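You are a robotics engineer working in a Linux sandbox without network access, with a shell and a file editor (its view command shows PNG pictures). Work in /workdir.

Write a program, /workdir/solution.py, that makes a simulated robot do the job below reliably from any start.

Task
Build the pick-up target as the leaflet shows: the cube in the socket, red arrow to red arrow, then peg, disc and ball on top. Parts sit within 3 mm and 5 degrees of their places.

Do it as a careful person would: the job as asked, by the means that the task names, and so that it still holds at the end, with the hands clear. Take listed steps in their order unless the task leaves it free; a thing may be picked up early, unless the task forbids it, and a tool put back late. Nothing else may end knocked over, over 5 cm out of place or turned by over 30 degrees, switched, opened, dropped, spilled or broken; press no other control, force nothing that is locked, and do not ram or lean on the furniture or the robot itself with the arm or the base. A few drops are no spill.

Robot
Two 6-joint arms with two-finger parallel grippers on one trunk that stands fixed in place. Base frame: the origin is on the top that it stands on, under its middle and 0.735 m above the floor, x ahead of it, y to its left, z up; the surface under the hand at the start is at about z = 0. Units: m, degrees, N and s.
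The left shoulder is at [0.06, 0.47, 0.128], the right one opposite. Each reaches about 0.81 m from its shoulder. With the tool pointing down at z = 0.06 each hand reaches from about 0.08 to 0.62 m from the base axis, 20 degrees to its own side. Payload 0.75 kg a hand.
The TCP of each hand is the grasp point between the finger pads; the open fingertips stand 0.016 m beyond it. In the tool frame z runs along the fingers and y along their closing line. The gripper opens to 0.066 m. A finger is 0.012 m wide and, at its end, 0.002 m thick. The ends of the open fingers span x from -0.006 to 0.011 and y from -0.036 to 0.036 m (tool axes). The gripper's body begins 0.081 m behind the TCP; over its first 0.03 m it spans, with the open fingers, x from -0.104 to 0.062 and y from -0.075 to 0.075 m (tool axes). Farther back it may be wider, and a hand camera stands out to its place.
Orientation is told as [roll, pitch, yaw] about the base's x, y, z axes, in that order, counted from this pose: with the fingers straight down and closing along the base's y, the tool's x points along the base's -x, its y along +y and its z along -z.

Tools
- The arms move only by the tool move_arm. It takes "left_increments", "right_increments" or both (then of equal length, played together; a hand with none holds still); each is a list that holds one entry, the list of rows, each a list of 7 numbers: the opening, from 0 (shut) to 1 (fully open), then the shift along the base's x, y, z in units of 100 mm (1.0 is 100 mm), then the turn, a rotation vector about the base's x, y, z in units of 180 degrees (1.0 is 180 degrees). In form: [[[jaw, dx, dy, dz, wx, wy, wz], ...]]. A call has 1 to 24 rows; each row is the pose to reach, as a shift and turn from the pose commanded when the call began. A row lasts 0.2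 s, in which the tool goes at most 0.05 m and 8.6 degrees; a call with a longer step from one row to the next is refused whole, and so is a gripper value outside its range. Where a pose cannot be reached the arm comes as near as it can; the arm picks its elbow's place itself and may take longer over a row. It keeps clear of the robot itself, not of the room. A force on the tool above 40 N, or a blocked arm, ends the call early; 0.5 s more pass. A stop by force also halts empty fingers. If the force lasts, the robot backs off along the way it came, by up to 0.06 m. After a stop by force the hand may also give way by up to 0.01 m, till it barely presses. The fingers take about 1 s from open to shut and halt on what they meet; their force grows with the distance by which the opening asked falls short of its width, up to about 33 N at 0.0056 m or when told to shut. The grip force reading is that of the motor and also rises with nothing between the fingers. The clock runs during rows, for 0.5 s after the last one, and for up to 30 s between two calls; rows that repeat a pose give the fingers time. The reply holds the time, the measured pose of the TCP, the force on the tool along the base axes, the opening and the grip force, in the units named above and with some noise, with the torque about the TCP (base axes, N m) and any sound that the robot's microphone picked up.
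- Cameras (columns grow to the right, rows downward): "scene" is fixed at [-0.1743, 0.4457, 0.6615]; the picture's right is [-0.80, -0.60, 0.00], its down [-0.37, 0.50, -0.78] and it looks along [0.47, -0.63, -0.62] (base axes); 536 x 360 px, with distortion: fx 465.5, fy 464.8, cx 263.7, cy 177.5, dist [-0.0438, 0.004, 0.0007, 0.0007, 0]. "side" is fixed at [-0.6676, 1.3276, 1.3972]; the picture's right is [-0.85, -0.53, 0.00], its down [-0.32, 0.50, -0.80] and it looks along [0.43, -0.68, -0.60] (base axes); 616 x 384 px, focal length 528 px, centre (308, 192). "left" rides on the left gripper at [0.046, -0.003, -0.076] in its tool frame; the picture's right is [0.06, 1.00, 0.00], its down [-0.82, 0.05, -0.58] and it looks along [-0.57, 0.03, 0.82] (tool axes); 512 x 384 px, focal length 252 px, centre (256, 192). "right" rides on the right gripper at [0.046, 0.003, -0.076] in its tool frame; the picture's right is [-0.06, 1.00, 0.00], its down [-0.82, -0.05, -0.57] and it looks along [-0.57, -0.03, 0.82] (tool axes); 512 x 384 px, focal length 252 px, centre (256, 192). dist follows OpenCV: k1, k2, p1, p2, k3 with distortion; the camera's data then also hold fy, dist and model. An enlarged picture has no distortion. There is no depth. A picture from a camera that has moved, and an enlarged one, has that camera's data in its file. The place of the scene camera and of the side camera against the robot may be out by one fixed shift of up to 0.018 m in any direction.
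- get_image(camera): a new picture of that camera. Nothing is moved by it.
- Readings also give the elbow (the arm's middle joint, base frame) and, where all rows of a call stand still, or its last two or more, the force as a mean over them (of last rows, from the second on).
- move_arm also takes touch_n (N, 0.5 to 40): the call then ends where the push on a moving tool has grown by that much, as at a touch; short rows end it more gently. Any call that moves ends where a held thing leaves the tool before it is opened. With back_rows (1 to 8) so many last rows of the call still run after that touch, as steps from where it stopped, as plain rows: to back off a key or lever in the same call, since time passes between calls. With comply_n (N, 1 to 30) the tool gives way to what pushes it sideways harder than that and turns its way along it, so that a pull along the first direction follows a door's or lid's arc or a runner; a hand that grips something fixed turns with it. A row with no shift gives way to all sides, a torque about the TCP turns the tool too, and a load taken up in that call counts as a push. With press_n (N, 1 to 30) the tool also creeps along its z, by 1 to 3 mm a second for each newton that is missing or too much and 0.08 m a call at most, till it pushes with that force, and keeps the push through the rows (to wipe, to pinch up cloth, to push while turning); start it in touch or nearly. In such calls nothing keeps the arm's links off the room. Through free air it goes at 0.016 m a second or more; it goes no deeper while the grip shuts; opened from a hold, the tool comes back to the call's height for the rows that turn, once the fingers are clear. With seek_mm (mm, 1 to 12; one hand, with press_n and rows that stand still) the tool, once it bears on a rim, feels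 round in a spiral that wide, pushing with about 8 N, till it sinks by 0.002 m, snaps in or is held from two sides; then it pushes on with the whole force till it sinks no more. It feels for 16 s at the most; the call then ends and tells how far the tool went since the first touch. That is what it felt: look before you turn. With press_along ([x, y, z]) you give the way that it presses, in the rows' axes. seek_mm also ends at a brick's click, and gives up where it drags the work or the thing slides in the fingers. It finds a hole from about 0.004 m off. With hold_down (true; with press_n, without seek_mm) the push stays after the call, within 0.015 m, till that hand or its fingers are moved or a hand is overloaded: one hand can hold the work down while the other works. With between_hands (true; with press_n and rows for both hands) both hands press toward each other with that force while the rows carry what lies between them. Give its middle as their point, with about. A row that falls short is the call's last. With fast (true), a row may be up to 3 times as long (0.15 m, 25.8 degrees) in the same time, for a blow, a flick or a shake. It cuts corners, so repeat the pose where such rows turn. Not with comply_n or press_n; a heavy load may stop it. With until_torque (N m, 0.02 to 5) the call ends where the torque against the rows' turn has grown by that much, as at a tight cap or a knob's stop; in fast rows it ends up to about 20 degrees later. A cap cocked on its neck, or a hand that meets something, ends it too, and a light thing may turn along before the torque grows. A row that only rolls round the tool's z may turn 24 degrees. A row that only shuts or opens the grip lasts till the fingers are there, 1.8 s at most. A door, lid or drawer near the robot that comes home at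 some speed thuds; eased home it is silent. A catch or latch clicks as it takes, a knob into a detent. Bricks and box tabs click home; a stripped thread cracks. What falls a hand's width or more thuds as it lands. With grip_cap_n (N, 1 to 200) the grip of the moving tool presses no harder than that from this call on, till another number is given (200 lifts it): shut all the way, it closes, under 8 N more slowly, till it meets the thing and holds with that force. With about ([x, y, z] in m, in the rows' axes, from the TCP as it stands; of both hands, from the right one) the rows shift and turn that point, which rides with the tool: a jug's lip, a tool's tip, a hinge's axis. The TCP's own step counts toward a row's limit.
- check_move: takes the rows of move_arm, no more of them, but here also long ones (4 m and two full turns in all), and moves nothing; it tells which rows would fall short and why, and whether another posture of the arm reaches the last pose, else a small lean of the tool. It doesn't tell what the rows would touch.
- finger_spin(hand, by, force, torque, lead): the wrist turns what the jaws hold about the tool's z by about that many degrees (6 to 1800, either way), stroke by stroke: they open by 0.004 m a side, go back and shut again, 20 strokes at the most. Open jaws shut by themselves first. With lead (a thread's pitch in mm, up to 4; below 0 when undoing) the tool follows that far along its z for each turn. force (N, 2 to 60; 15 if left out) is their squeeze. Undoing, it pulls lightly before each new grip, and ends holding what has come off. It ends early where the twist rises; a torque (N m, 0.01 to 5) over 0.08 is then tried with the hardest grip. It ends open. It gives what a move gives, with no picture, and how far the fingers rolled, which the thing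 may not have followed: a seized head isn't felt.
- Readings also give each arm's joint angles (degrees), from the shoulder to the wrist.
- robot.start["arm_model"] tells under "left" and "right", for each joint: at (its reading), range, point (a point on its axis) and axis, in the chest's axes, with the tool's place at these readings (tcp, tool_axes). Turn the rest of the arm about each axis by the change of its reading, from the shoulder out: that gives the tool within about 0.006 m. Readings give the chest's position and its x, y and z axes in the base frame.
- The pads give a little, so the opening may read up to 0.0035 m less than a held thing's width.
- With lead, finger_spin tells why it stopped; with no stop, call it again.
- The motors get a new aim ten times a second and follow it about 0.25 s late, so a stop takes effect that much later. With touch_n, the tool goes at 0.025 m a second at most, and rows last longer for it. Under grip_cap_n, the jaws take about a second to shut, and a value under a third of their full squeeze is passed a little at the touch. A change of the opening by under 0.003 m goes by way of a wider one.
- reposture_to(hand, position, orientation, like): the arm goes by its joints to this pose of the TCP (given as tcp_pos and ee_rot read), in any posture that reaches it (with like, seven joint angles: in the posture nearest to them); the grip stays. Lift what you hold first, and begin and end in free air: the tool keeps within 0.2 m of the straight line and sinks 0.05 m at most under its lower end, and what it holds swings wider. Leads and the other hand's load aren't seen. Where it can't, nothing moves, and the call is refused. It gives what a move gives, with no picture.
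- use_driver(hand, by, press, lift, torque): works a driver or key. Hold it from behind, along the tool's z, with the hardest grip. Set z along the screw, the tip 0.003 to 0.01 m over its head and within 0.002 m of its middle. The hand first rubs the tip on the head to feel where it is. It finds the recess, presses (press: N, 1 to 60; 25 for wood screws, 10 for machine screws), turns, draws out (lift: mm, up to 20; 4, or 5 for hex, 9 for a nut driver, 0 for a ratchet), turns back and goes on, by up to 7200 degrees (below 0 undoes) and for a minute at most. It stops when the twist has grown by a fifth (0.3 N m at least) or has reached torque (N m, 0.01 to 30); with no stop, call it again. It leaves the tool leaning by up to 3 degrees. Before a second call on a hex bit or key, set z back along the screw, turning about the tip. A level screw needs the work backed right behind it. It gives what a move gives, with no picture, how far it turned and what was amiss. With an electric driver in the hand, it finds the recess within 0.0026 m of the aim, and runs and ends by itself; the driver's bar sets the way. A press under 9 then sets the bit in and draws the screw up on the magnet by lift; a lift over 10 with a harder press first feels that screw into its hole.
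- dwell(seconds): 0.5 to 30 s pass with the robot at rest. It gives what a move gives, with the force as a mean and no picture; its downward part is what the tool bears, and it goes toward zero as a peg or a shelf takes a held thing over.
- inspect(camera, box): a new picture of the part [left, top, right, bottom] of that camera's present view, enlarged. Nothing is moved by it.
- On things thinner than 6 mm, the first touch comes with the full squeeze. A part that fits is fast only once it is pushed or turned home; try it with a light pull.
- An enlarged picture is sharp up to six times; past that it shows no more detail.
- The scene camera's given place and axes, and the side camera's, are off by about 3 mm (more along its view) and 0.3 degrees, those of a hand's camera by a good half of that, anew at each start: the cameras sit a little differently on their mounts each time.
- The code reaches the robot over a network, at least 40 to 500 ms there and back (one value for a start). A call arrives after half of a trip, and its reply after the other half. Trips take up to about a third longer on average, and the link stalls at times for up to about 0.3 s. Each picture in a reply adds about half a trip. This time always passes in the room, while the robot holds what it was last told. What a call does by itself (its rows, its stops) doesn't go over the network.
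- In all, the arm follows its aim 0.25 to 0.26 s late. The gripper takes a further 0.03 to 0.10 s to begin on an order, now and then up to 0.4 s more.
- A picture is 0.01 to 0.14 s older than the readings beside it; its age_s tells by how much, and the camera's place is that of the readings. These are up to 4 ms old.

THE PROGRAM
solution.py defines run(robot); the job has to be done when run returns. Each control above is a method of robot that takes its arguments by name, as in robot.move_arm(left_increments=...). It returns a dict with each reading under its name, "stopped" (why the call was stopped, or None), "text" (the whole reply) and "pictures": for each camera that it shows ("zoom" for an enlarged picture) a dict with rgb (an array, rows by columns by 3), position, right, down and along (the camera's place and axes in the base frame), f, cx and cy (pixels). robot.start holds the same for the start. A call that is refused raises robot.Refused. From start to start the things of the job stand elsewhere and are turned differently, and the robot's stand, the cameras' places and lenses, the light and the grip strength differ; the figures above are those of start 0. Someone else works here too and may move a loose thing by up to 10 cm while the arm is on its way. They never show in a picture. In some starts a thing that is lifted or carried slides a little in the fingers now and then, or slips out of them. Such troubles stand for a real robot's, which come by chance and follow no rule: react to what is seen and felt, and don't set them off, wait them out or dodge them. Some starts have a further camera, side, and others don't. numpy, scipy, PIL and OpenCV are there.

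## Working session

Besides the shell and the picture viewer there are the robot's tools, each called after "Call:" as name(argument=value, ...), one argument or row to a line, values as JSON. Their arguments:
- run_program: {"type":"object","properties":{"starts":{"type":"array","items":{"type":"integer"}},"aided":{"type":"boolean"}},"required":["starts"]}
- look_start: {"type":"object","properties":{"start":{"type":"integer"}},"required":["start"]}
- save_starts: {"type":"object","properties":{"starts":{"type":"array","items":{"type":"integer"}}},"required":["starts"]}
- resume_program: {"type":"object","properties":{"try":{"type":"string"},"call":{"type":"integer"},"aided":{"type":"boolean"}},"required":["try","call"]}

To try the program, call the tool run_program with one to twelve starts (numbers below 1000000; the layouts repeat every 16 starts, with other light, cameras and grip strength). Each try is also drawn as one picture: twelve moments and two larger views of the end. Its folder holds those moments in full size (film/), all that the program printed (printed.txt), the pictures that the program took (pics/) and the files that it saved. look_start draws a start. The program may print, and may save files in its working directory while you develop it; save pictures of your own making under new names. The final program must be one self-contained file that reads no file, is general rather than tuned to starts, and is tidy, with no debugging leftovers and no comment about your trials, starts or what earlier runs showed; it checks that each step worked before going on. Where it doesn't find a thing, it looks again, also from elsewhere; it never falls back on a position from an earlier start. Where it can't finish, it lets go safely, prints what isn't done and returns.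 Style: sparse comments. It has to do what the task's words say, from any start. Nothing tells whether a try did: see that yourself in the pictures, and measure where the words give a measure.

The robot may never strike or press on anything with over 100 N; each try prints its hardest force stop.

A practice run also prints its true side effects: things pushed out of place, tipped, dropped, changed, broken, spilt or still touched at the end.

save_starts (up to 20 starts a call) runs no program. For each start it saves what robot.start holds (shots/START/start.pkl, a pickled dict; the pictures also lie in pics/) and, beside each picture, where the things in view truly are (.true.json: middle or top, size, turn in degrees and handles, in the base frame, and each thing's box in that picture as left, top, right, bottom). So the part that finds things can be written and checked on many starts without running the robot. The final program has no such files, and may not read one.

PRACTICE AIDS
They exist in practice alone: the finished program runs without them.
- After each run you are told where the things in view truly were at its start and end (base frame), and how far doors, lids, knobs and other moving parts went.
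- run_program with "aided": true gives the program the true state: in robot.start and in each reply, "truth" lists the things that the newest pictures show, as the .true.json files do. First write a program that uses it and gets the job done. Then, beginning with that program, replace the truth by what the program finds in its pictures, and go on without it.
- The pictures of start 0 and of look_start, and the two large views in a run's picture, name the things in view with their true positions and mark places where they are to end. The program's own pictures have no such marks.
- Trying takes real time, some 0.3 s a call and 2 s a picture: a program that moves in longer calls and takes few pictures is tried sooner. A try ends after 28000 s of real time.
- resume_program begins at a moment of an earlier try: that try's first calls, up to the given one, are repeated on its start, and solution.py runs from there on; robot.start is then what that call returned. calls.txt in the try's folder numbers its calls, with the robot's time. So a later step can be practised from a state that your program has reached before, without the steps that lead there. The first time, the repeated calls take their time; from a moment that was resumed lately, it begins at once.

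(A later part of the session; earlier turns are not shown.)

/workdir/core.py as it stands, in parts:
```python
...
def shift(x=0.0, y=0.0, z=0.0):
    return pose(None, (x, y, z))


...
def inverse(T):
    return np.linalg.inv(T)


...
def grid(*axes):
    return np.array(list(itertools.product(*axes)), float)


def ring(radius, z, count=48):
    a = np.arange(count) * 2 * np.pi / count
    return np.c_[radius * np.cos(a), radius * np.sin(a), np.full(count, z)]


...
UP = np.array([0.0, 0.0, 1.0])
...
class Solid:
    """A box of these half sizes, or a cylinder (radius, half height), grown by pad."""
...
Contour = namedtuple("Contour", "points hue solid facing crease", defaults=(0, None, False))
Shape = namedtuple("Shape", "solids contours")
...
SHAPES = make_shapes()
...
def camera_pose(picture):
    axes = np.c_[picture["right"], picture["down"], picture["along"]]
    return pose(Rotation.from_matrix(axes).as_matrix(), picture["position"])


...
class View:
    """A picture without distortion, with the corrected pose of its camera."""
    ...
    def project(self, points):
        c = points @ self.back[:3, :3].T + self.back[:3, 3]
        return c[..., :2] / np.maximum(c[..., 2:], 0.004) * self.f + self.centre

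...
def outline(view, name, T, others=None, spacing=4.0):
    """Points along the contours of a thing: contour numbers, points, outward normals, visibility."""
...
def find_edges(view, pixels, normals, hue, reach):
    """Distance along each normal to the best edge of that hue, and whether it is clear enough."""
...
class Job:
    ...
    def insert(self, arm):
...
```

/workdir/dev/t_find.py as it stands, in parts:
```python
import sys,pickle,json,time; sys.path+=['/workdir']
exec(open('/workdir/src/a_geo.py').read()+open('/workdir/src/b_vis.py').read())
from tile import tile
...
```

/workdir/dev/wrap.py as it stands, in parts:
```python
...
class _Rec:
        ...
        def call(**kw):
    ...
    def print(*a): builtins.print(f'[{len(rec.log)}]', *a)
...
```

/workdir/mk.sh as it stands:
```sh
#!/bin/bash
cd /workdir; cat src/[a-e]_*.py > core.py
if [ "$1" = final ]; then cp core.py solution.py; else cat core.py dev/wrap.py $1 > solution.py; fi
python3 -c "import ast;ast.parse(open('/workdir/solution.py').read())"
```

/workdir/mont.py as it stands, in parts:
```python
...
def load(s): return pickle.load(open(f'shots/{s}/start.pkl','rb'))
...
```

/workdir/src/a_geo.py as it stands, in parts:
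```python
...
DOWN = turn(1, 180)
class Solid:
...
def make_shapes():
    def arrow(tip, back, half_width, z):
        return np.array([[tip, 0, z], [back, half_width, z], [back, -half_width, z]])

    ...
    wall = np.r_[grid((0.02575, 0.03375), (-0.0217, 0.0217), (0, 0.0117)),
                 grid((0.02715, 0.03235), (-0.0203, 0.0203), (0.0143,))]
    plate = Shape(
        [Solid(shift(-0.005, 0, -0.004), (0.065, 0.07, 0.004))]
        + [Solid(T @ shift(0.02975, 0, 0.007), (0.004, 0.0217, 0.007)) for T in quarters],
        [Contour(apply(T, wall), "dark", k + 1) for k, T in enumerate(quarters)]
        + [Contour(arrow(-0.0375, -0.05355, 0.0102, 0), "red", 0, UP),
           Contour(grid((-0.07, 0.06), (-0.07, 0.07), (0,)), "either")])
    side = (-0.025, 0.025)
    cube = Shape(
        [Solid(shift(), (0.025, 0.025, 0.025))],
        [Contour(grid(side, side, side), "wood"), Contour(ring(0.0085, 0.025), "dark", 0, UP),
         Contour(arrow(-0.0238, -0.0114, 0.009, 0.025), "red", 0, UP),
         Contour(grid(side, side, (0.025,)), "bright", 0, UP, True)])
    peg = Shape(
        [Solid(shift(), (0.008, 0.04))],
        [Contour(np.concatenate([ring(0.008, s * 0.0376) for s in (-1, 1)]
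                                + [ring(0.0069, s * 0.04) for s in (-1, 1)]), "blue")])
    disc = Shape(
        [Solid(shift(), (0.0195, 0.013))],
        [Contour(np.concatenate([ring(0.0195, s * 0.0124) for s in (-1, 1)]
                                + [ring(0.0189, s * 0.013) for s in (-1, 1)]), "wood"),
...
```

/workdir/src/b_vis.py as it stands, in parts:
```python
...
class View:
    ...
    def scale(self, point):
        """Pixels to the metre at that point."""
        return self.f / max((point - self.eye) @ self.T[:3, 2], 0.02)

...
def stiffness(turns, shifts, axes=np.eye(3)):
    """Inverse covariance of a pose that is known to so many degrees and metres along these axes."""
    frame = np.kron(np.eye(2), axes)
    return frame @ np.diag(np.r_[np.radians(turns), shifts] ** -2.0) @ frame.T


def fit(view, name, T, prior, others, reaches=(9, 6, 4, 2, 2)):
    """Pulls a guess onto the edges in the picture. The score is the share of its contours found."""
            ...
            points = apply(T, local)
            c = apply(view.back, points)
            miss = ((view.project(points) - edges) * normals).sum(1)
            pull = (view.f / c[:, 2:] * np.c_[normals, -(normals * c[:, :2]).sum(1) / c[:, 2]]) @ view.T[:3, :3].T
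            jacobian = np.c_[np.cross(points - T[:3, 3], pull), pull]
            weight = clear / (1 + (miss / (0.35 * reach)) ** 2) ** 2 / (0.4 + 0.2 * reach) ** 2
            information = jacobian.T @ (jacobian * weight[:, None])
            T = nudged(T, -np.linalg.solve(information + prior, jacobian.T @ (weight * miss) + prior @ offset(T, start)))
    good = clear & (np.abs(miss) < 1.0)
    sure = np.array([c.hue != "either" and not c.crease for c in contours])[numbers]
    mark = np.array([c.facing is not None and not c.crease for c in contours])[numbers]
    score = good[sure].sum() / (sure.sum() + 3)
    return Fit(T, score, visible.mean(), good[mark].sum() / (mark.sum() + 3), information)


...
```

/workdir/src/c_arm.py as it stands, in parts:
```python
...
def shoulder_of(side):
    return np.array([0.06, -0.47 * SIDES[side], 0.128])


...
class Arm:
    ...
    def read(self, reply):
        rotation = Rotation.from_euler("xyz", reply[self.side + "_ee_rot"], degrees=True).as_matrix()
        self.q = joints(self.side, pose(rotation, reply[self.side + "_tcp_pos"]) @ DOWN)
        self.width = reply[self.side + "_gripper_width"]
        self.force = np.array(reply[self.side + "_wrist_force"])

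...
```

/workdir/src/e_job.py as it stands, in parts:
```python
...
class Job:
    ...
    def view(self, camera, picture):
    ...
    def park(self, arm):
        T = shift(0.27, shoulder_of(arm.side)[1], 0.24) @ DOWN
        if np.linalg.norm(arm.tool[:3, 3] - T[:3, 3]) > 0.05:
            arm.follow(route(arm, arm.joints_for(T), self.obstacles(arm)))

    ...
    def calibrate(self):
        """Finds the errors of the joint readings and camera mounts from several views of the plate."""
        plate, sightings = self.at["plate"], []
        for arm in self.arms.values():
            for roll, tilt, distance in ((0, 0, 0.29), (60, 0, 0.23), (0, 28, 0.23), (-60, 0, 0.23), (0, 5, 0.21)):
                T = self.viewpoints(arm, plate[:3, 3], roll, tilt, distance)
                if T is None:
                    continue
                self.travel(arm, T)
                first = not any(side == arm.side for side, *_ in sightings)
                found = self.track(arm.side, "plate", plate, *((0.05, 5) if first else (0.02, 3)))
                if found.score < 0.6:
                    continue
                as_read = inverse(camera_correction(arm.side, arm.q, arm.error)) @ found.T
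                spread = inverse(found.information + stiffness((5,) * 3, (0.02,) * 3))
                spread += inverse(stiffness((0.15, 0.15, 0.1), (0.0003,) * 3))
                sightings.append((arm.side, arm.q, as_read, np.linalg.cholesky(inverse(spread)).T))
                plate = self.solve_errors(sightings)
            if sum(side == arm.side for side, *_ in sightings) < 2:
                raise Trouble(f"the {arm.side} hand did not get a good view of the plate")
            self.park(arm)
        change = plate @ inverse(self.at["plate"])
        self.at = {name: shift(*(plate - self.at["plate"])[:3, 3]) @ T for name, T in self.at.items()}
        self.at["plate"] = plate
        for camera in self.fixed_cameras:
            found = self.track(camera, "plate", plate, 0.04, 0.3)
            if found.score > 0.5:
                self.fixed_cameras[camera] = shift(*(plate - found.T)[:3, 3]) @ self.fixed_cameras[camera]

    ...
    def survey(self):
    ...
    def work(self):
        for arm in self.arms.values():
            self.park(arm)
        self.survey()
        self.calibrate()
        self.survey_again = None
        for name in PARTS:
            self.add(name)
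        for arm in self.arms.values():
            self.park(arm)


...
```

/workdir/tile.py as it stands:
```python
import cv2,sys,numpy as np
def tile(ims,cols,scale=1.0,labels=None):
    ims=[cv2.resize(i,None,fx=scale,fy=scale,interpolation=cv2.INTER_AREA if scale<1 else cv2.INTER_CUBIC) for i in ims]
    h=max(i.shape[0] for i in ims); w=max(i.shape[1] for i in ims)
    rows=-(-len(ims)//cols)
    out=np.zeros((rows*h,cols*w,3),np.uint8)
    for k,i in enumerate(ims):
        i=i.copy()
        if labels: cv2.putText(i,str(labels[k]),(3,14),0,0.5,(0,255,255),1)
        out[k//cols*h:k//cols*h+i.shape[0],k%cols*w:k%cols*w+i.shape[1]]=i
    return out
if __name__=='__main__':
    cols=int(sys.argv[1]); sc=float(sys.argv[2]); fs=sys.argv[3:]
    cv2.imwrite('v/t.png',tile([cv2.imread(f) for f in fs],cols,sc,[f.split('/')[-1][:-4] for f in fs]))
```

View /workdir/v/t.png

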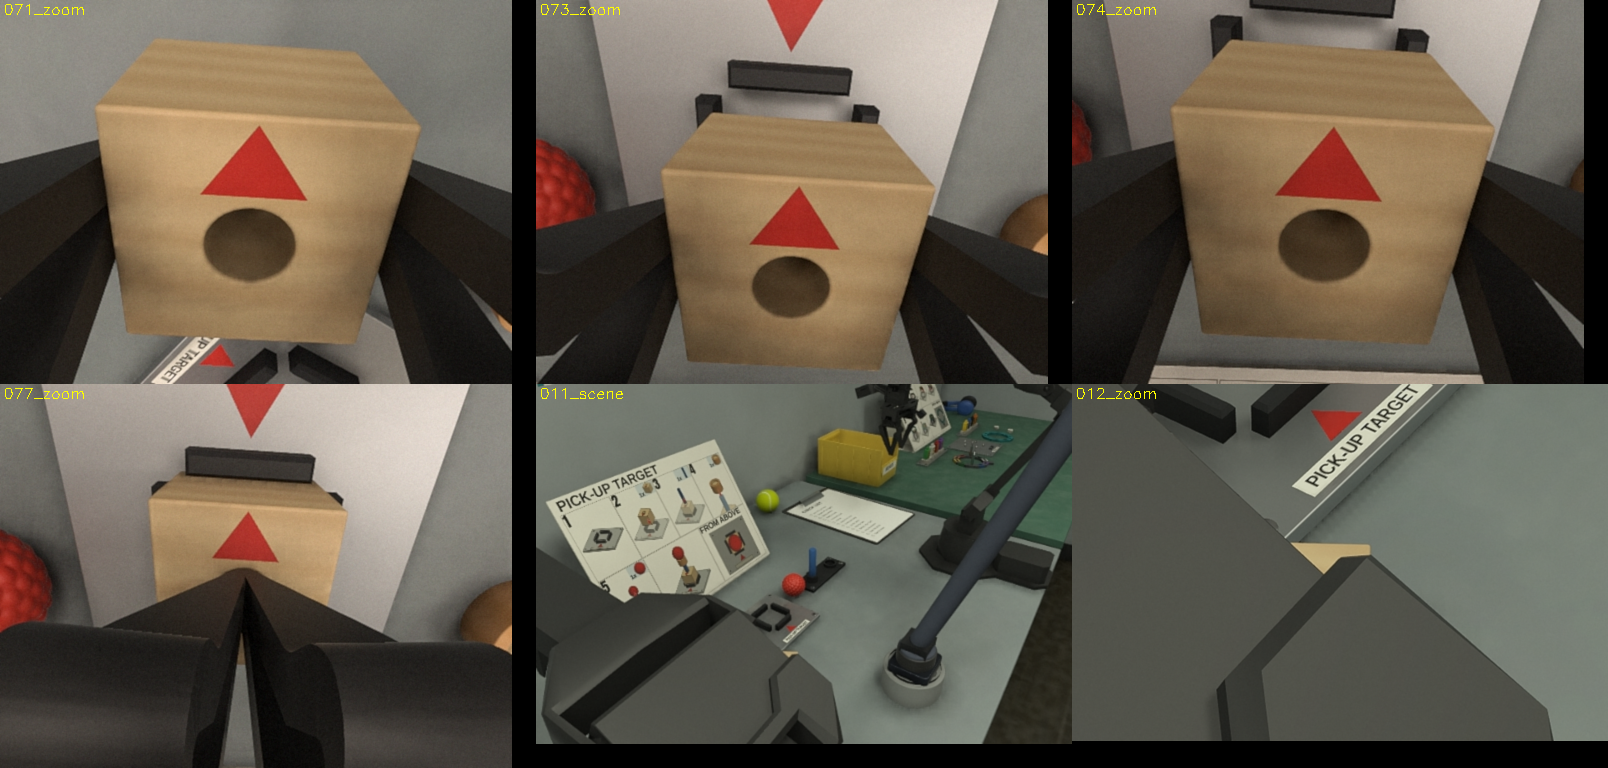

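```bash
cd /workdir && python3 -c "
import pickle,numpy as np
for s in range(16):
    d=pickle.load(open(f'shots/{s}/start.pkl','rb'))
    p=d['pictures']
    print(s,np.round(p['scene']['position'],2),np.round(p['scene']['along'],2),round(p['scene']['f']),p['scene']['rgb'].shape[:2],np.round(p['side']['position'],2) if 'side' in p else None, d['left_tcp_pos'], d['right_tcp_pos'])
"; ls shots/0; python3 tile.py 4 0.8 $(for s in 0 1 2 3 4 5 6 7 8 9 10 11 12 13 14 15; do ls shots/$s/pics/*scene.png; done)
```

```text
0 [-0.17  0.45  0.66] [ 0.46 -0.63 -0.62] 466 (360, 536) [-0.67  1.33  1.4 ] [0.2879, 0.0074, 0.2137] [0.3595, -0.3376, 0.269]
1 [-0.17 -0.56  0.6 ] [ 0.39  0.75 -0.53] 466 (360, 536) [-0.25  0.48  0.74] [0.2896, 0.2041, 0.2858] [0.3391, -0.0946, 0.2141]
2 [-0.07  0.64  0.77] [ 0.29 -0.67 -0.69] 420 (360, 536) [-0.13 -0.16  0.98] [0.3354, 0.108, 0.2491] [0.3272, -0.1299, 0.2146]
3 [-0.5   0.73  0.83] [ 0.64 -0.58 -0.5 ] 466 (360, 536) [ 0.24 -0.73  0.64] [0.3366, 0.1038, 0.2142] [0.3724, -0.186, 0.215]
4 [-0.21 -0.45  0.75] [ 0.47  0.54 -0.69] 466 (360, 536) [-0.74 -1.01  0.98] [0.3504, 0.0397, 0.2133] [0.2779, -0.219, 0.3307]
5 [-0.26  0.3   0.82] [ 0.48 -0.47 -0.74] 466 (360, 536) [-0.89  0.86  0.97] [0.3499, 0.0452, 0.2131] [0.3145, -0.3267, 0.2963]
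6 [-0.27 -0.43  0.77] [ 0.52  0.43 -0.74] 466 (360, 536) [-0.36  1.16  1.09] [0.2886, 0.0064, 0.2134] [0.3369, -0.3287, 0.2793]
7 [-0.37 -0.75  0.76] [ 0.41  0.75 -0.52] 466 (360, 536) [-0.28  0.55  0.67] [0.3005, 0.2916, 0.3169] [0.3518, -0.0342, 0.2132]
8 [-0.23  0.46  0.68] [ 0.51 -0.57 -0.64] 466 (360, 536) [-0.24 -0.33  0.77] [0.3765, 0.1797, 0.2151] [0.3713, -0.1892, 0.2146]
9 [-0.16  0.55  0.58] [ 0.48 -0.7  -0.53] 466 (360, 536) [-0.33 -0.75  0.84] [0.3262, 0.1336, 0.2149] [0.3191, -0.1488, 0.2358]
10 [-0.42  0.55  0.91] [ 0.52 -0.55 -0.66] 466 (360, 536) [-0.91  1.07  1.46] [0.3439, 0.0773, 0.214] [0.3261, -0.2616, 0.2475]
11 [-0.18  0.37  0.57] [ 0.51 -0.69 -0.51] 466 (360, 536) [-0.54  0.91  0.94] [0.2881, -0.001, 0.2135] [0.2898, -0.3013, 0.3432]
12 [-0.14 -0.32  0.8 ] [ 0.45  0.42 -0.79] 466 (360, 536) [-0.61 -0.77  1.22] [0.3451, 0.0688, 0.2382] [0.3824, -0.2467, 0.2157]
13 [-0.35 -0.55  0.75] [ 0.49  0.68 -0.54] 466 (360, 536) [-0.76 -0.99  1.2 ] [0.3275, 0.4761, 0.2466] [0.3957, -0.4693, 0.2039]
14 [-0.2   0.44  0.66] [ 0.53 -0.58 -0.62] 466 (360, 536) [-0.81  1.09  1.55] [0.3314, 0.1198, 0.2148] [0.3645, -0.2018, 0.2148]
15 [-0.25  0.35  0.85] [ 0.44 -0.3  -0.84] 432 (360, 536) [-0.87  0.93  1.02] [0.362, 0.2068, 0.2146] [0.286, -0.0383, 0.2443]
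pics
start.pkl
```

View /workdir/v/t.png

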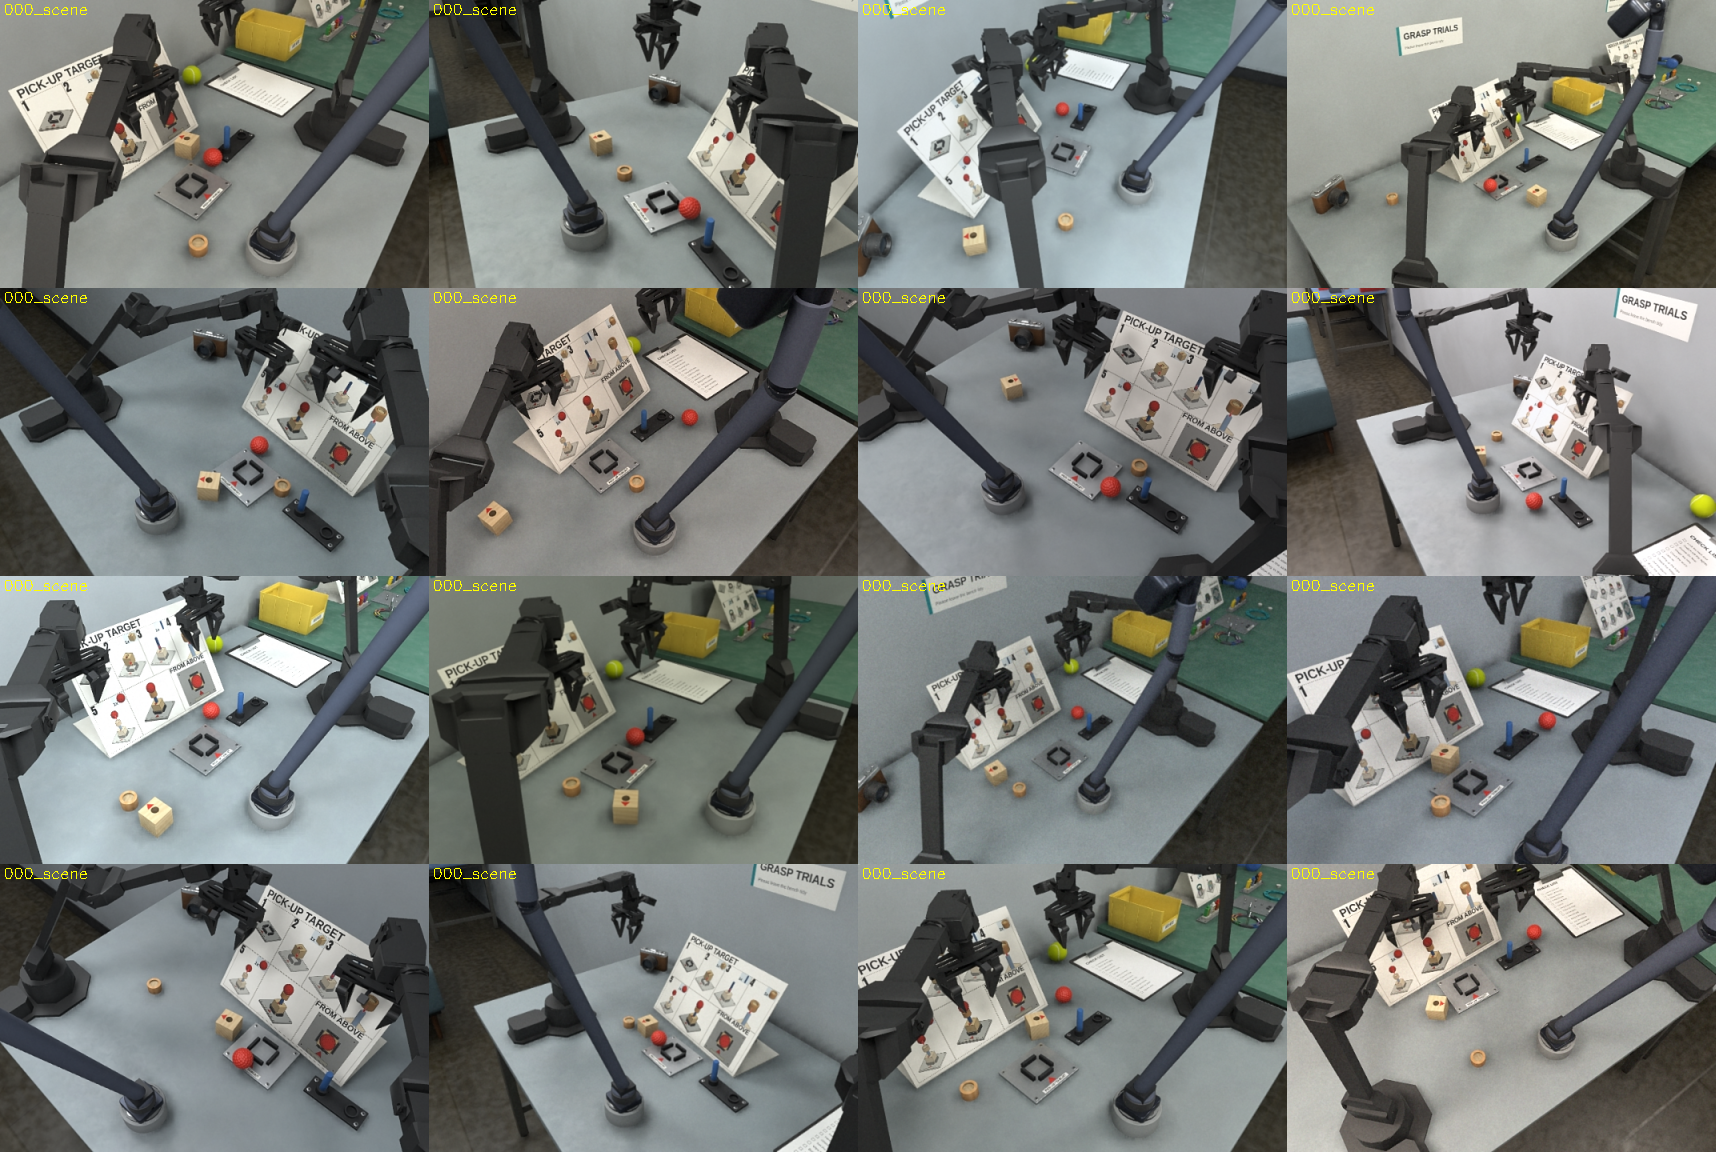

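View /workdir/runs/007_start9/film.png

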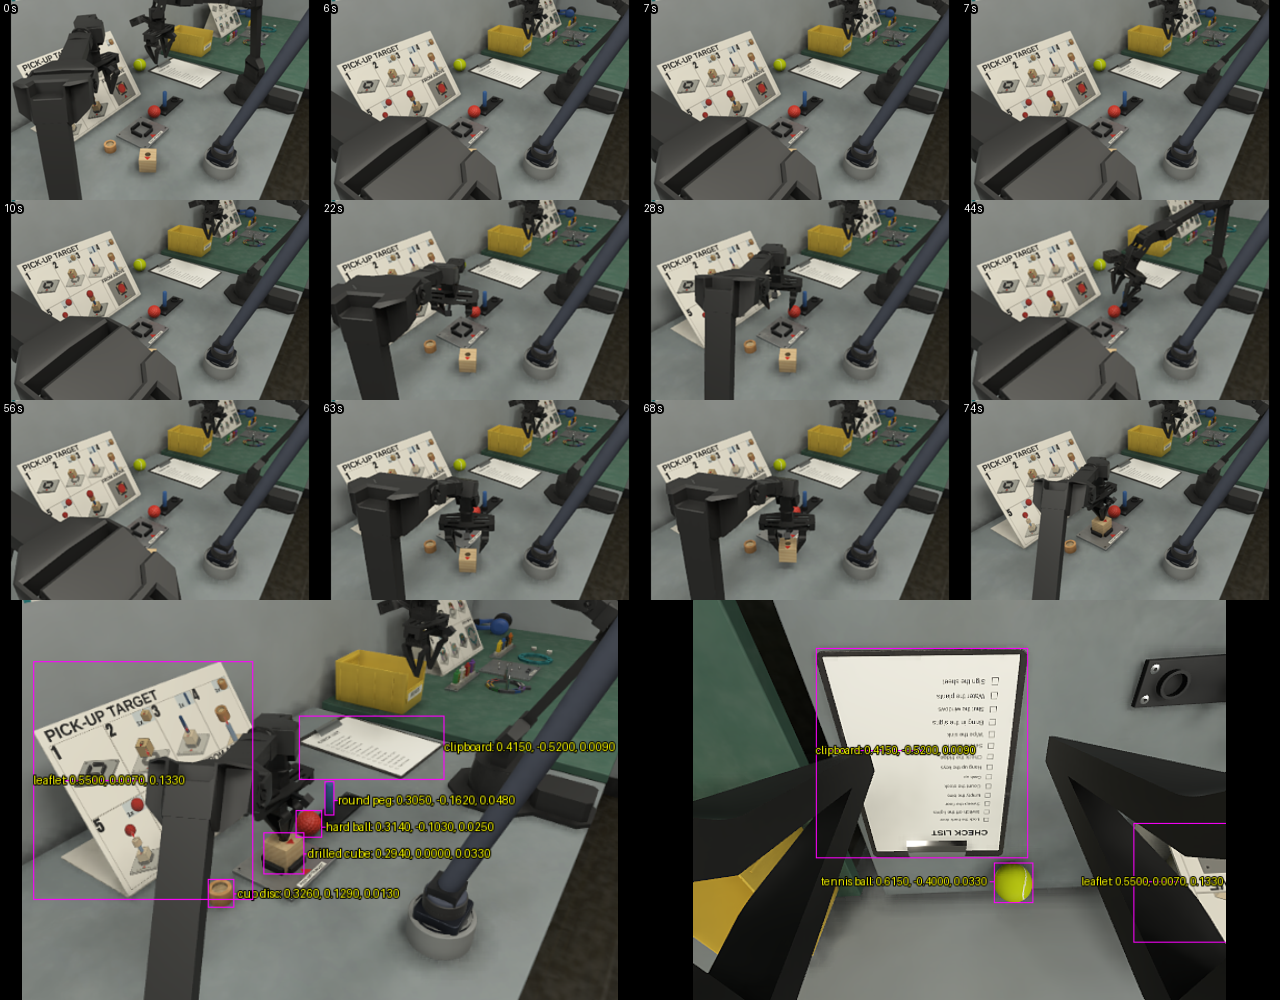

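```bash
cd /workdir && cat > dev/ov.py <<'EOF'
"""overlay of the fits of a run: ov.py RUN call [call...]"""
import sys, pickle, glob, json, numpy as np, cv2
sys.path.insert(0, '/workdir')
from core import *
import core
from tile import tile
def load(run):
    run = glob.glob(f'/workdir/runs/{run}*')[-1] if not run.startswith('/') else run
    L = pickle.load(open(run + '/log.pkl', 'rb'))
    files = sorted(f for f in glob.glob(run + '/pics/*.png') if not f.split('/')[-1].startswith('000'))
    calls = [i + 1 for i, (n, kw, r) in enumerate(L['log']) if r['pictures']]
    assert len(files) == len(calls), (len(files), len(calls))
    L['files'] = dict(zip(calls, files)); L['run'] = run
    return L
def picture(L, call):
    p = dict(list(L['log'][call - 1][2]['pictures'].values())[0])
    p['rgb'] = cv2.imread(L['files'][call])[..., ::-1].copy()
    return p
def view_of(L, call):
    fs = [f for f in L['fits'] if f[0] == call]
    p = picture(L, call)
    if not fs: return View(p, np.eye(4)), fs
    v = View(p, fs[0][2] @ inverse(camera_pose(p)))
    m = [f[8] for f in fs if f[8] is not None]
    if m: v.covered = np.unpackbits(m[0])[:v.covered.size].reshape(v.covered.shape).astype(np.float32)
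    return v, fs
def draw(v, name, T, others, im=None, k=1.5):
    if im is None:
        im = cv2.resize(np.clip(v.rgb * (1 - 0.0 * v.covered[..., None]), 0, 255).astype(np.uint8), None, fx=k, fy=k, interpolation=cv2.INTER_CUBIC)
        cs, _ = cv2.findContours(cv2.resize(v.covered, None, fx=k, fy=k).astype(np.uint8), cv2.RETR_LIST, cv2.CHAIN_APPROX_SIMPLE)
        cv2.drawContours(im, cs, -1, (0, 128, 255), 1)
    if T is None: return im
    numbers, points, normals, visible = outline(v, name, T, others)
    px = v.project(points)
    good = np.zeros(len(px), bool)
    for n in set(numbers):
        kk = numbers == n
        d, c = find_edges(v, px[kk], normals[kk], SHAPES[name].contours[n].hue, 2)
        good[kk] = c & (np.abs(d) < 1)
    for p, vis, g in zip(px, visible, good):
        cv2.circle(im, tuple(np.round((p + .5) * k - .5).astype(int).clip(-9999, 9999).tolist()), 1, (0, 255, 0) if vis and g else (255, 0, 255) if vis else (90, 90, 255), -1)
    return im
if __name__ == '__main__':
    L = load(sys.argv[1]); ims = []; labels = []
    for c in map(int, sys.argv[2:]):
        v, fs = view_of(L, c); im = draw(v, None, None, None, k=1.2); lab = str(c)
        for name in dict.fromkeys(f[1] for f in fs):
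            f = max((f for f in fs if f[1] == name), key=lambda f: f[5])
            im = draw(v, name, f[4], [Solid(*s) for s in f[7]], im, 1.2); lab += f' {name} {f[5]:.2f}'
        ims.append(im[..., ::-1]); labels.append(lab)
    cv2.imwrite('/workdir/v/t.png', tile(ims, min(3, len(ims)), 1, labels))
EOF
cat tile.py; python3 dev/ov.py 007 54 58 61 63 64 66
```

```text
import cv2,sys,numpy as np
def tile(ims,cols,scale=1.0,labels=None):
    ims=[cv2.resize(i,None,fx=scale,fy=scale,interpolation=cv2.INTER_AREA if scale<1 else cv2.INTER_CUBIC) for i in ims]
    h=max(i.shape[0] for i in ims); w=max(i.shape[1] for i in ims)
    rows=-(-len(ims)//cols)
    out=np.zeros((rows*h,cols*w,3),np.uint8)
    for k,i in enumerate(ims):
        i=i.copy()
        if labels: cv2.putText(i,str(labels[k]),(3,14),0,0.5,(0,255,255),1)
        out[k//cols*h:k//cols*h+i.shape[0],k%cols*w:k%cols*w+i.shape[1]]=i
    return out
if __name__=='__main__':
    cols=int(sys.argv[1]); sc=float(sys.argv[2]); fs=sys.argv[3:]
    cv2.imwrite('v/t.png',tile([cv2.imread(f) for f in fs],cols,sc,[f.split('/')[-1][:-4] for f in fs]))
```

View /workdir/v/t.png

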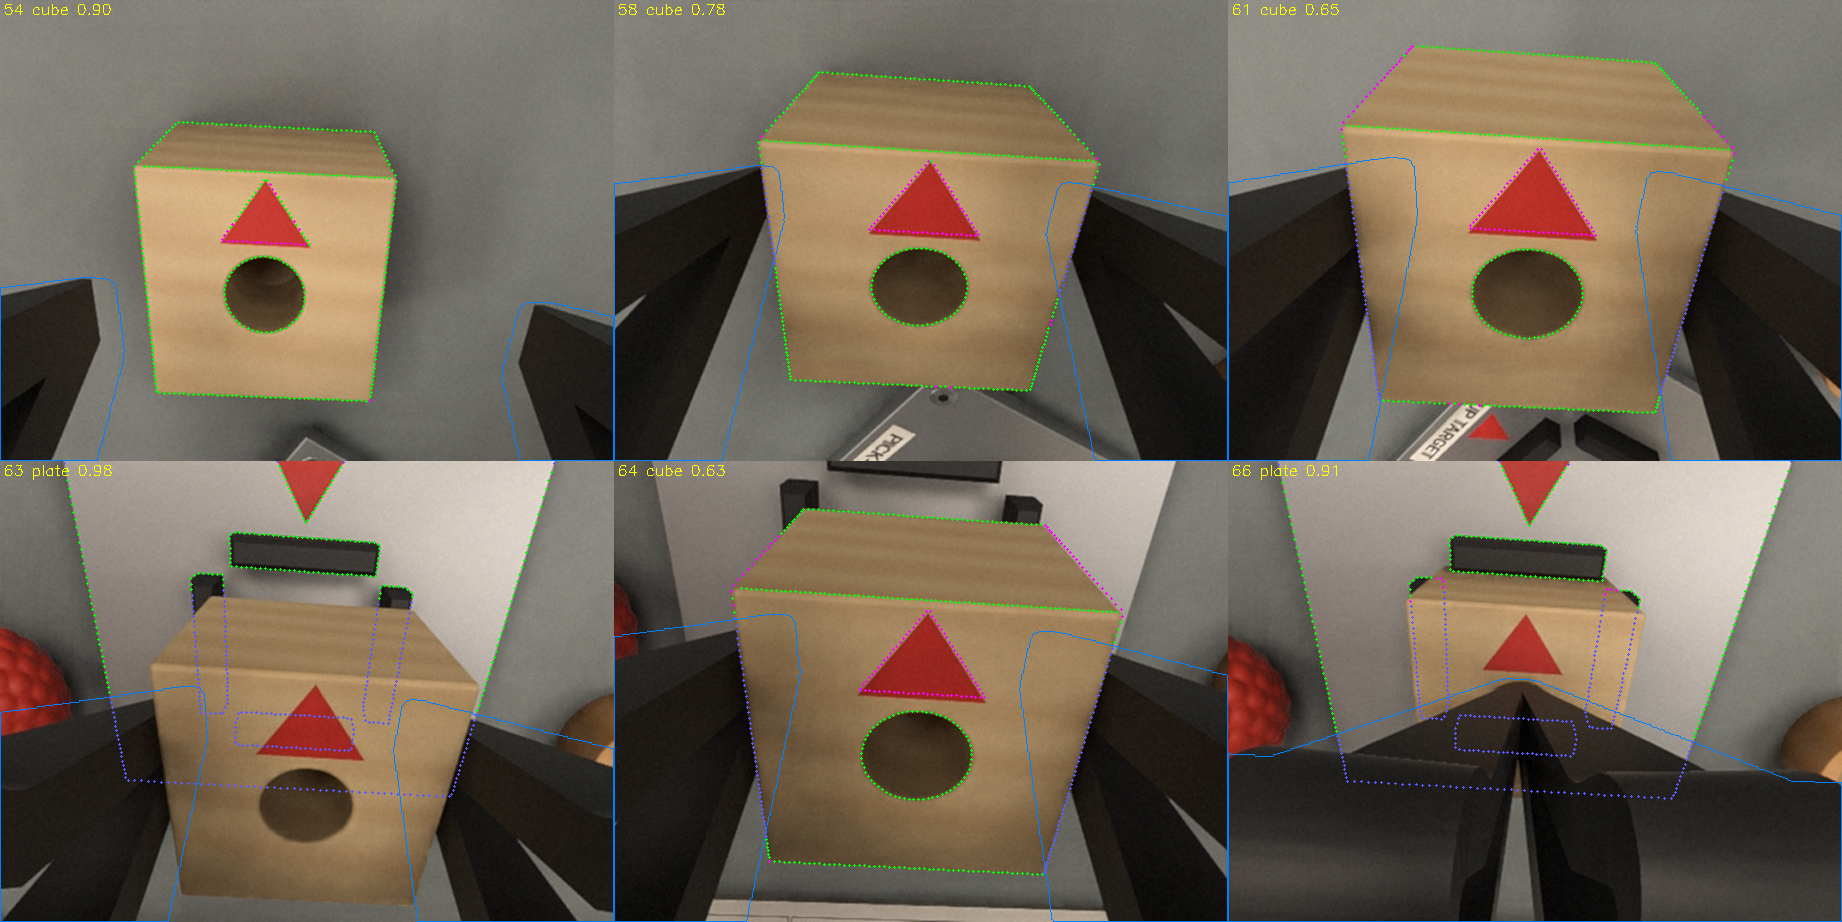

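```bash
cd /workdir && cat > dev/refine.py <<'EOF'
import sys; sys.path.insert(0,'/workdir/dev')
from ov import *
from scipy.optimize import minimize
def resid(v, name, T, others):
    numbers, points, normals, visible = outline(v, name, T, others)
    numbers, points, normals = numbers[visible], points[visible], normals[visible]
    px = v.project(points); out = np.full(len(px), np.nan)
    for n in set(numbers):
        k = numbers == n
        d, c = find_edges(v, px[k], normals[k], SHAPES[name].contours[n].hue, 4)
        out[k] = np.where(c, d, np.nan)
    return numbers, out / v.scale(T[:3, 3]) * 1000
def refine(name, make, p0, cases, rounds=3, step=0.3):
    p = np.array(p0, float); Ts = [c[1] for c in cases]
    def cost(p, keep=False):
        SHAPES[name] = make(p / 1000); tot = 0
        for i, (v, _, others, prior) in enumerate(cases):
            f = fit(v, name, Ts[i], prior, others, (4, 3, 3))
            n, r = resid(v, name, f.T, others)
            tot += np.mean(np.log1p((np.nan_to_num(r, nan=0.4) / 0.1) ** 2))
            if keep: Ts[i] = f.T
        return tot / len(cases)
    best = cost(p, True); print(p, best)
    for _ in range(rounds):
        for i in range(len(p)):
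            for s in (1, -1):
                while True:
                    q = p.copy(); q[i] += s * step; c = cost(q)
                    if c < best - 1e-4: p, best = q, c
                    else: break
        best = cost(p, True); step /= 2; print(np.round(p, 2), best)
    return p, Ts
def cases_of(run, name, calls):
    L = load(run); out = []
    for c in calls:
        v, fs = view_of(L, c); f = max((f for f in fs if f[1] == name), key=lambda f: f[5])
        out.append((v, f[4], [Solid(*s) for s in f[7]], stiffness((3,)*3, (0.01,)*3)))
    return out
if __name__ == '__main__':
    def make(p):
        tip, back, hw, bev, hole, z, cr, crz = p
        a, b = (-0.025, 0.025), (-0.025 + bev, 0.025 - bev)
        return Shape([Solid(shift(), (0.025,) * 3)],
          [Contour(np.r_[grid(a, b, b), grid(b, a, b), grid(b, b, a)], "wood"), Contour(ring(hole, 0.025), "dark", 0, UP),
           Contour(np.array([[tip, 0, 0.025 + z], [back, hw, 0.025 + z], [back, -hw, 0.025 + z]]), "red", 0, UP),
           Contour(grid((-cr, cr), (-cr, cr), (crz,)), "bright", 0, UP, True)])
    refine('cube', make, [-23.5, -11, 9, 0.5, 8.5, 0.1, 24.8, 24.8], cases_of('007', 'cube', [54, 56, 58, 61, 64]), 4)
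EOF
time python3 dev/refine.py
```

```text
[-23.5 -11.    9.    0.5   8.5   0.1  24.8  24.8] 0.7286551274392977
[-23.2 -10.7   9.    0.5   8.5   0.1  24.8  24.8] 0.5236625636130429
[-23.35 -10.7    9.     0.5    8.35   0.25  24.8   24.95] 0.48128628539591106
[-23.35 -10.7    9.07   0.5    8.42   0.32  24.8   24.88] 0.445707027976852
[-23.35 -10.74   9.07   0.46   8.42   0.32  24.84  24.91] 0.4260505339080042
real	0m7.392s
user	0m7.508s
sys	0m0.060s
```

```bash
cd /workdir && python3 - <<'EOF'
import re
p='src/a_geo.py'; s=open(p).read()
s=s.replace('''    side = (-0.025, 0.025)
''','''    side, flat = (-0.025, 0.025), (-0.0245, 0.0245)
''')
s=s.replace('''        [Contour(grid(side, side, side), "wood"), Contour(ring(0.0085, 0.025), "dark", 0, UP),
         Contour(arrow(-0.0238, -0.0114, 0.009, 0.025), "red", 0, UP),
         Contour(grid(side, side, (0.025,)), "bright", 0, UP, True)])''','''        [Contour(np.r_[grid(side, flat, flat), grid(flat, side, flat), grid(flat, flat, side)], "wood"),
         Contour(ring(0.00843, 0.025), "dark", 0, UP), Contour(arrow(-0.02335, -0.01075, 0.00907, 0.0253), "red", 0, UP),
         Contour(0.995 * grid(side, side, (0.025,)), "bright", 0, UP, True)])''')
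open(p,'w').write(s)
p='src/b_vis.py'; s=open(p).read()
s=s.replace("good = clear & (np.abs(miss) < 1.0)","good = clear & (np.abs(miss) < max(1.0, 0.0003 * view.scale(T[:3, 3])))")
open(p,'w').write(s)
p='src/e_job.py'; s=open(p).read()
s=s.replace("T = shift(0.27, shoulder_of(arm.side)[1], 0.24) @ DOWN","T = shift(0.38, shoulder_of(arm.side)[1], 0.2) @ DOWN")
s=s.replace('''        for arm in self.arms.values():
            self.park(arm)
        self.survey()
''','''        self.survey()
''')
open(p,'w').write(s)
EOF
./mk.sh
```

```text
(no output)
```

Call:
run_program(
  starts=[8],
  aided=true,
)

```text
start 8: the program ran to its end; ended at 210 s after 176 calls; force stops 0; side effects: none; picture: runs/008_start8/film.png
truly, at the start (base frame, m): drilled cube middle [0.162, 0.189, 0.025], turned 94.0 degrees; round peg middle [0.255, -0.212, 0.048], turned 90.0 degrees; cup disc middle [0.247, 0.195, 0.013], turned -7.0 degrees; hard ball middle [0.318, -0.159, 0.025], turned 150.0 degrees; leaflet middle [0.48, -0.077, 0.133], turned -93.0 degrees; tennis ball middle [0.565, -0.45, 0.033], turned -90.0 degrees; camera middle [0.535, 0.45, 0.044], turned -65.0 degrees; clipboard middle [0.365, -0.57, 0.009], turned -93.0 degrees
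truly, at the end (base frame, m): drilled cube middle [0.245, -0.05, 0.033], turned -90.0 degrees; round peg middle [0.245, -0.05, 0.07], turned 92.0 degrees; cup disc middle [0.245, -0.05, 0.109], turned -22.0 degrees; hard ball middle [0.245, -0.05, 0.143], turned 135.0 degrees; clipboard middle [0.365, -0.57, 0.009], turned -93.0 degrees; camera middle [0.535, 0.45, 0.044], turned -65.0 degrees; tennis ball middle [0.565, -0.45, 0.033], turned -90.0 degrees; leaflet middle [0.48, -0.077, 0.133], turned -93.0 degrees
5 of 12.0 [ 0.5 -0.4 10.6]
[135]   track left peg 0.92 seen 0.20 [240.34 -51.15  72.5 ] tilt 1.3 hd 5.1 | true [245. -51.  70.] tilt 0 yaw 92.0
[136]   load disc 0.82 w 0.037 in [-1.23 -1.13  7.39] [-9.51 -0.17] [241.66 -52.47 133.01] tilt 0.2 hd -20.5 | true [246. -52. 132.] tilt 1 yaw -21.0
[140] disc poised True [ 0.04  0.45 -0.35] [-0.39 -0.    0.13] h 15.7
[141] disc entered 4.7 of 12.0 [-1.5  4.1  1.6]
[142] disc pushed -2.2 [ 0.9 -2.   3.1]
[143] disc pushed -2.7 [-3.6  9.1 -0.2]
[146]   track left peg 0.06 seen 0.08 [233.56 -49.26  72.5 ] tilt 1.3 hd 5.1 | true [245. -50.  70.] tilt 0 yaw 92.0
[147]   track left disc 0.85 seen 1.00 [240.51 -50.   110.48] tilt 1.0 hd -21.7 | true [245. -50. 109.] tilt 0 yaw -22.0
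[147] disc seated? [-0.2  2.  -3. ] 1.0 0.06 0.85
[147] the disc does not sit in its place
[149]   spot scene ball 0.84 seen 0.67 marks 0.00 [ 314.21 -161.12   24.29] tilt 0.2 hd 20.2 | true [ 318. -159.   25.] tilt 0 yaw 150.0
[149] ball plan 0.31 right
[152]   track right ball 0.89 seen 1.00 [ 311.86 -162.4    26.32] tilt 0.1 hd -0.4 | true [ 318. -159.   25.] tilt 0 yaw 150.0
[154]   track right ball 0.86 seen 1.00 [ 311.52 -162.21   26.33] tilt 0.3 hd 0.3 | true [ 318. -159.   25.] tilt 0 yaw 150.0
[156]   track right ball 0.81 seen 1.00 [ 311.38 -162.23   26.3 ] tilt 0.2 hd 3.4 | true [ 318. -159.   25.] tilt 0 yaw 150.0
[159]   load ball 0.80 w 0.0481 in [-0.19  0.54  3.08] [-7.45  0.47] [ 310.89 -160.66   71.56] tilt 7.1 hd 0.0 | true [ 317. -157.   70.] tilt 1 yaw 150.0
[161]   track right disc 0.80 seen 0.44 [239.86 -52.11 111.97] tilt 0.7 hd -24.6 | true [245. -50. 109.] tilt 0 yaw -22.0
[162]   load ball 0.77 w 0.0481 in [-1.11  0.87  2.7 ] [-4.08  1.61] [239.21 -48.69 177.88] tilt 4.6 hd -16.1 | true [244. -47. 176.] tilt 0 yaw 135.0
[164]   track right disc 0.75 seen 0.29 [239.92 -52.26 111.06] tilt 0.5 hd -25.2 | true [245. -50. 109.] tilt 0 yaw -22.0
[165]   load ball 0.82 w 0.0481 in [-0.01  0.42  3.13] [-32.49   1.34] [239.53 -53.01 156.36] tilt 33.1 hd -17.8 | true [244. -51. 154.] tilt 1 yaw 135.0
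[170] ball poised True [-0.36  0.11 -0.  ] [ 0.37 -0.21 -0.06] h 7.7
[171] ball entered -0.4 of 3.7 [-2.9 -6.1 -0.9]
[174]   track right disc 0.50 seen 0.07 [240.82 -52.33 110.66] tilt 0.5 hd -27.1 | true [245. -50. 109.] tilt 0 yaw -22.0
[175]   track right ball 0.82 seen 1.00 [239.83 -52.52 144.98] tilt 31.3 hd -19.4 | true [245. -50. 143.] tilt 1 yaw 135.0
[175] ball seated? [ 0.2 -0.2 -0.5] 0 0.5 0.82
[176] cpu 12 sim 209.9
```

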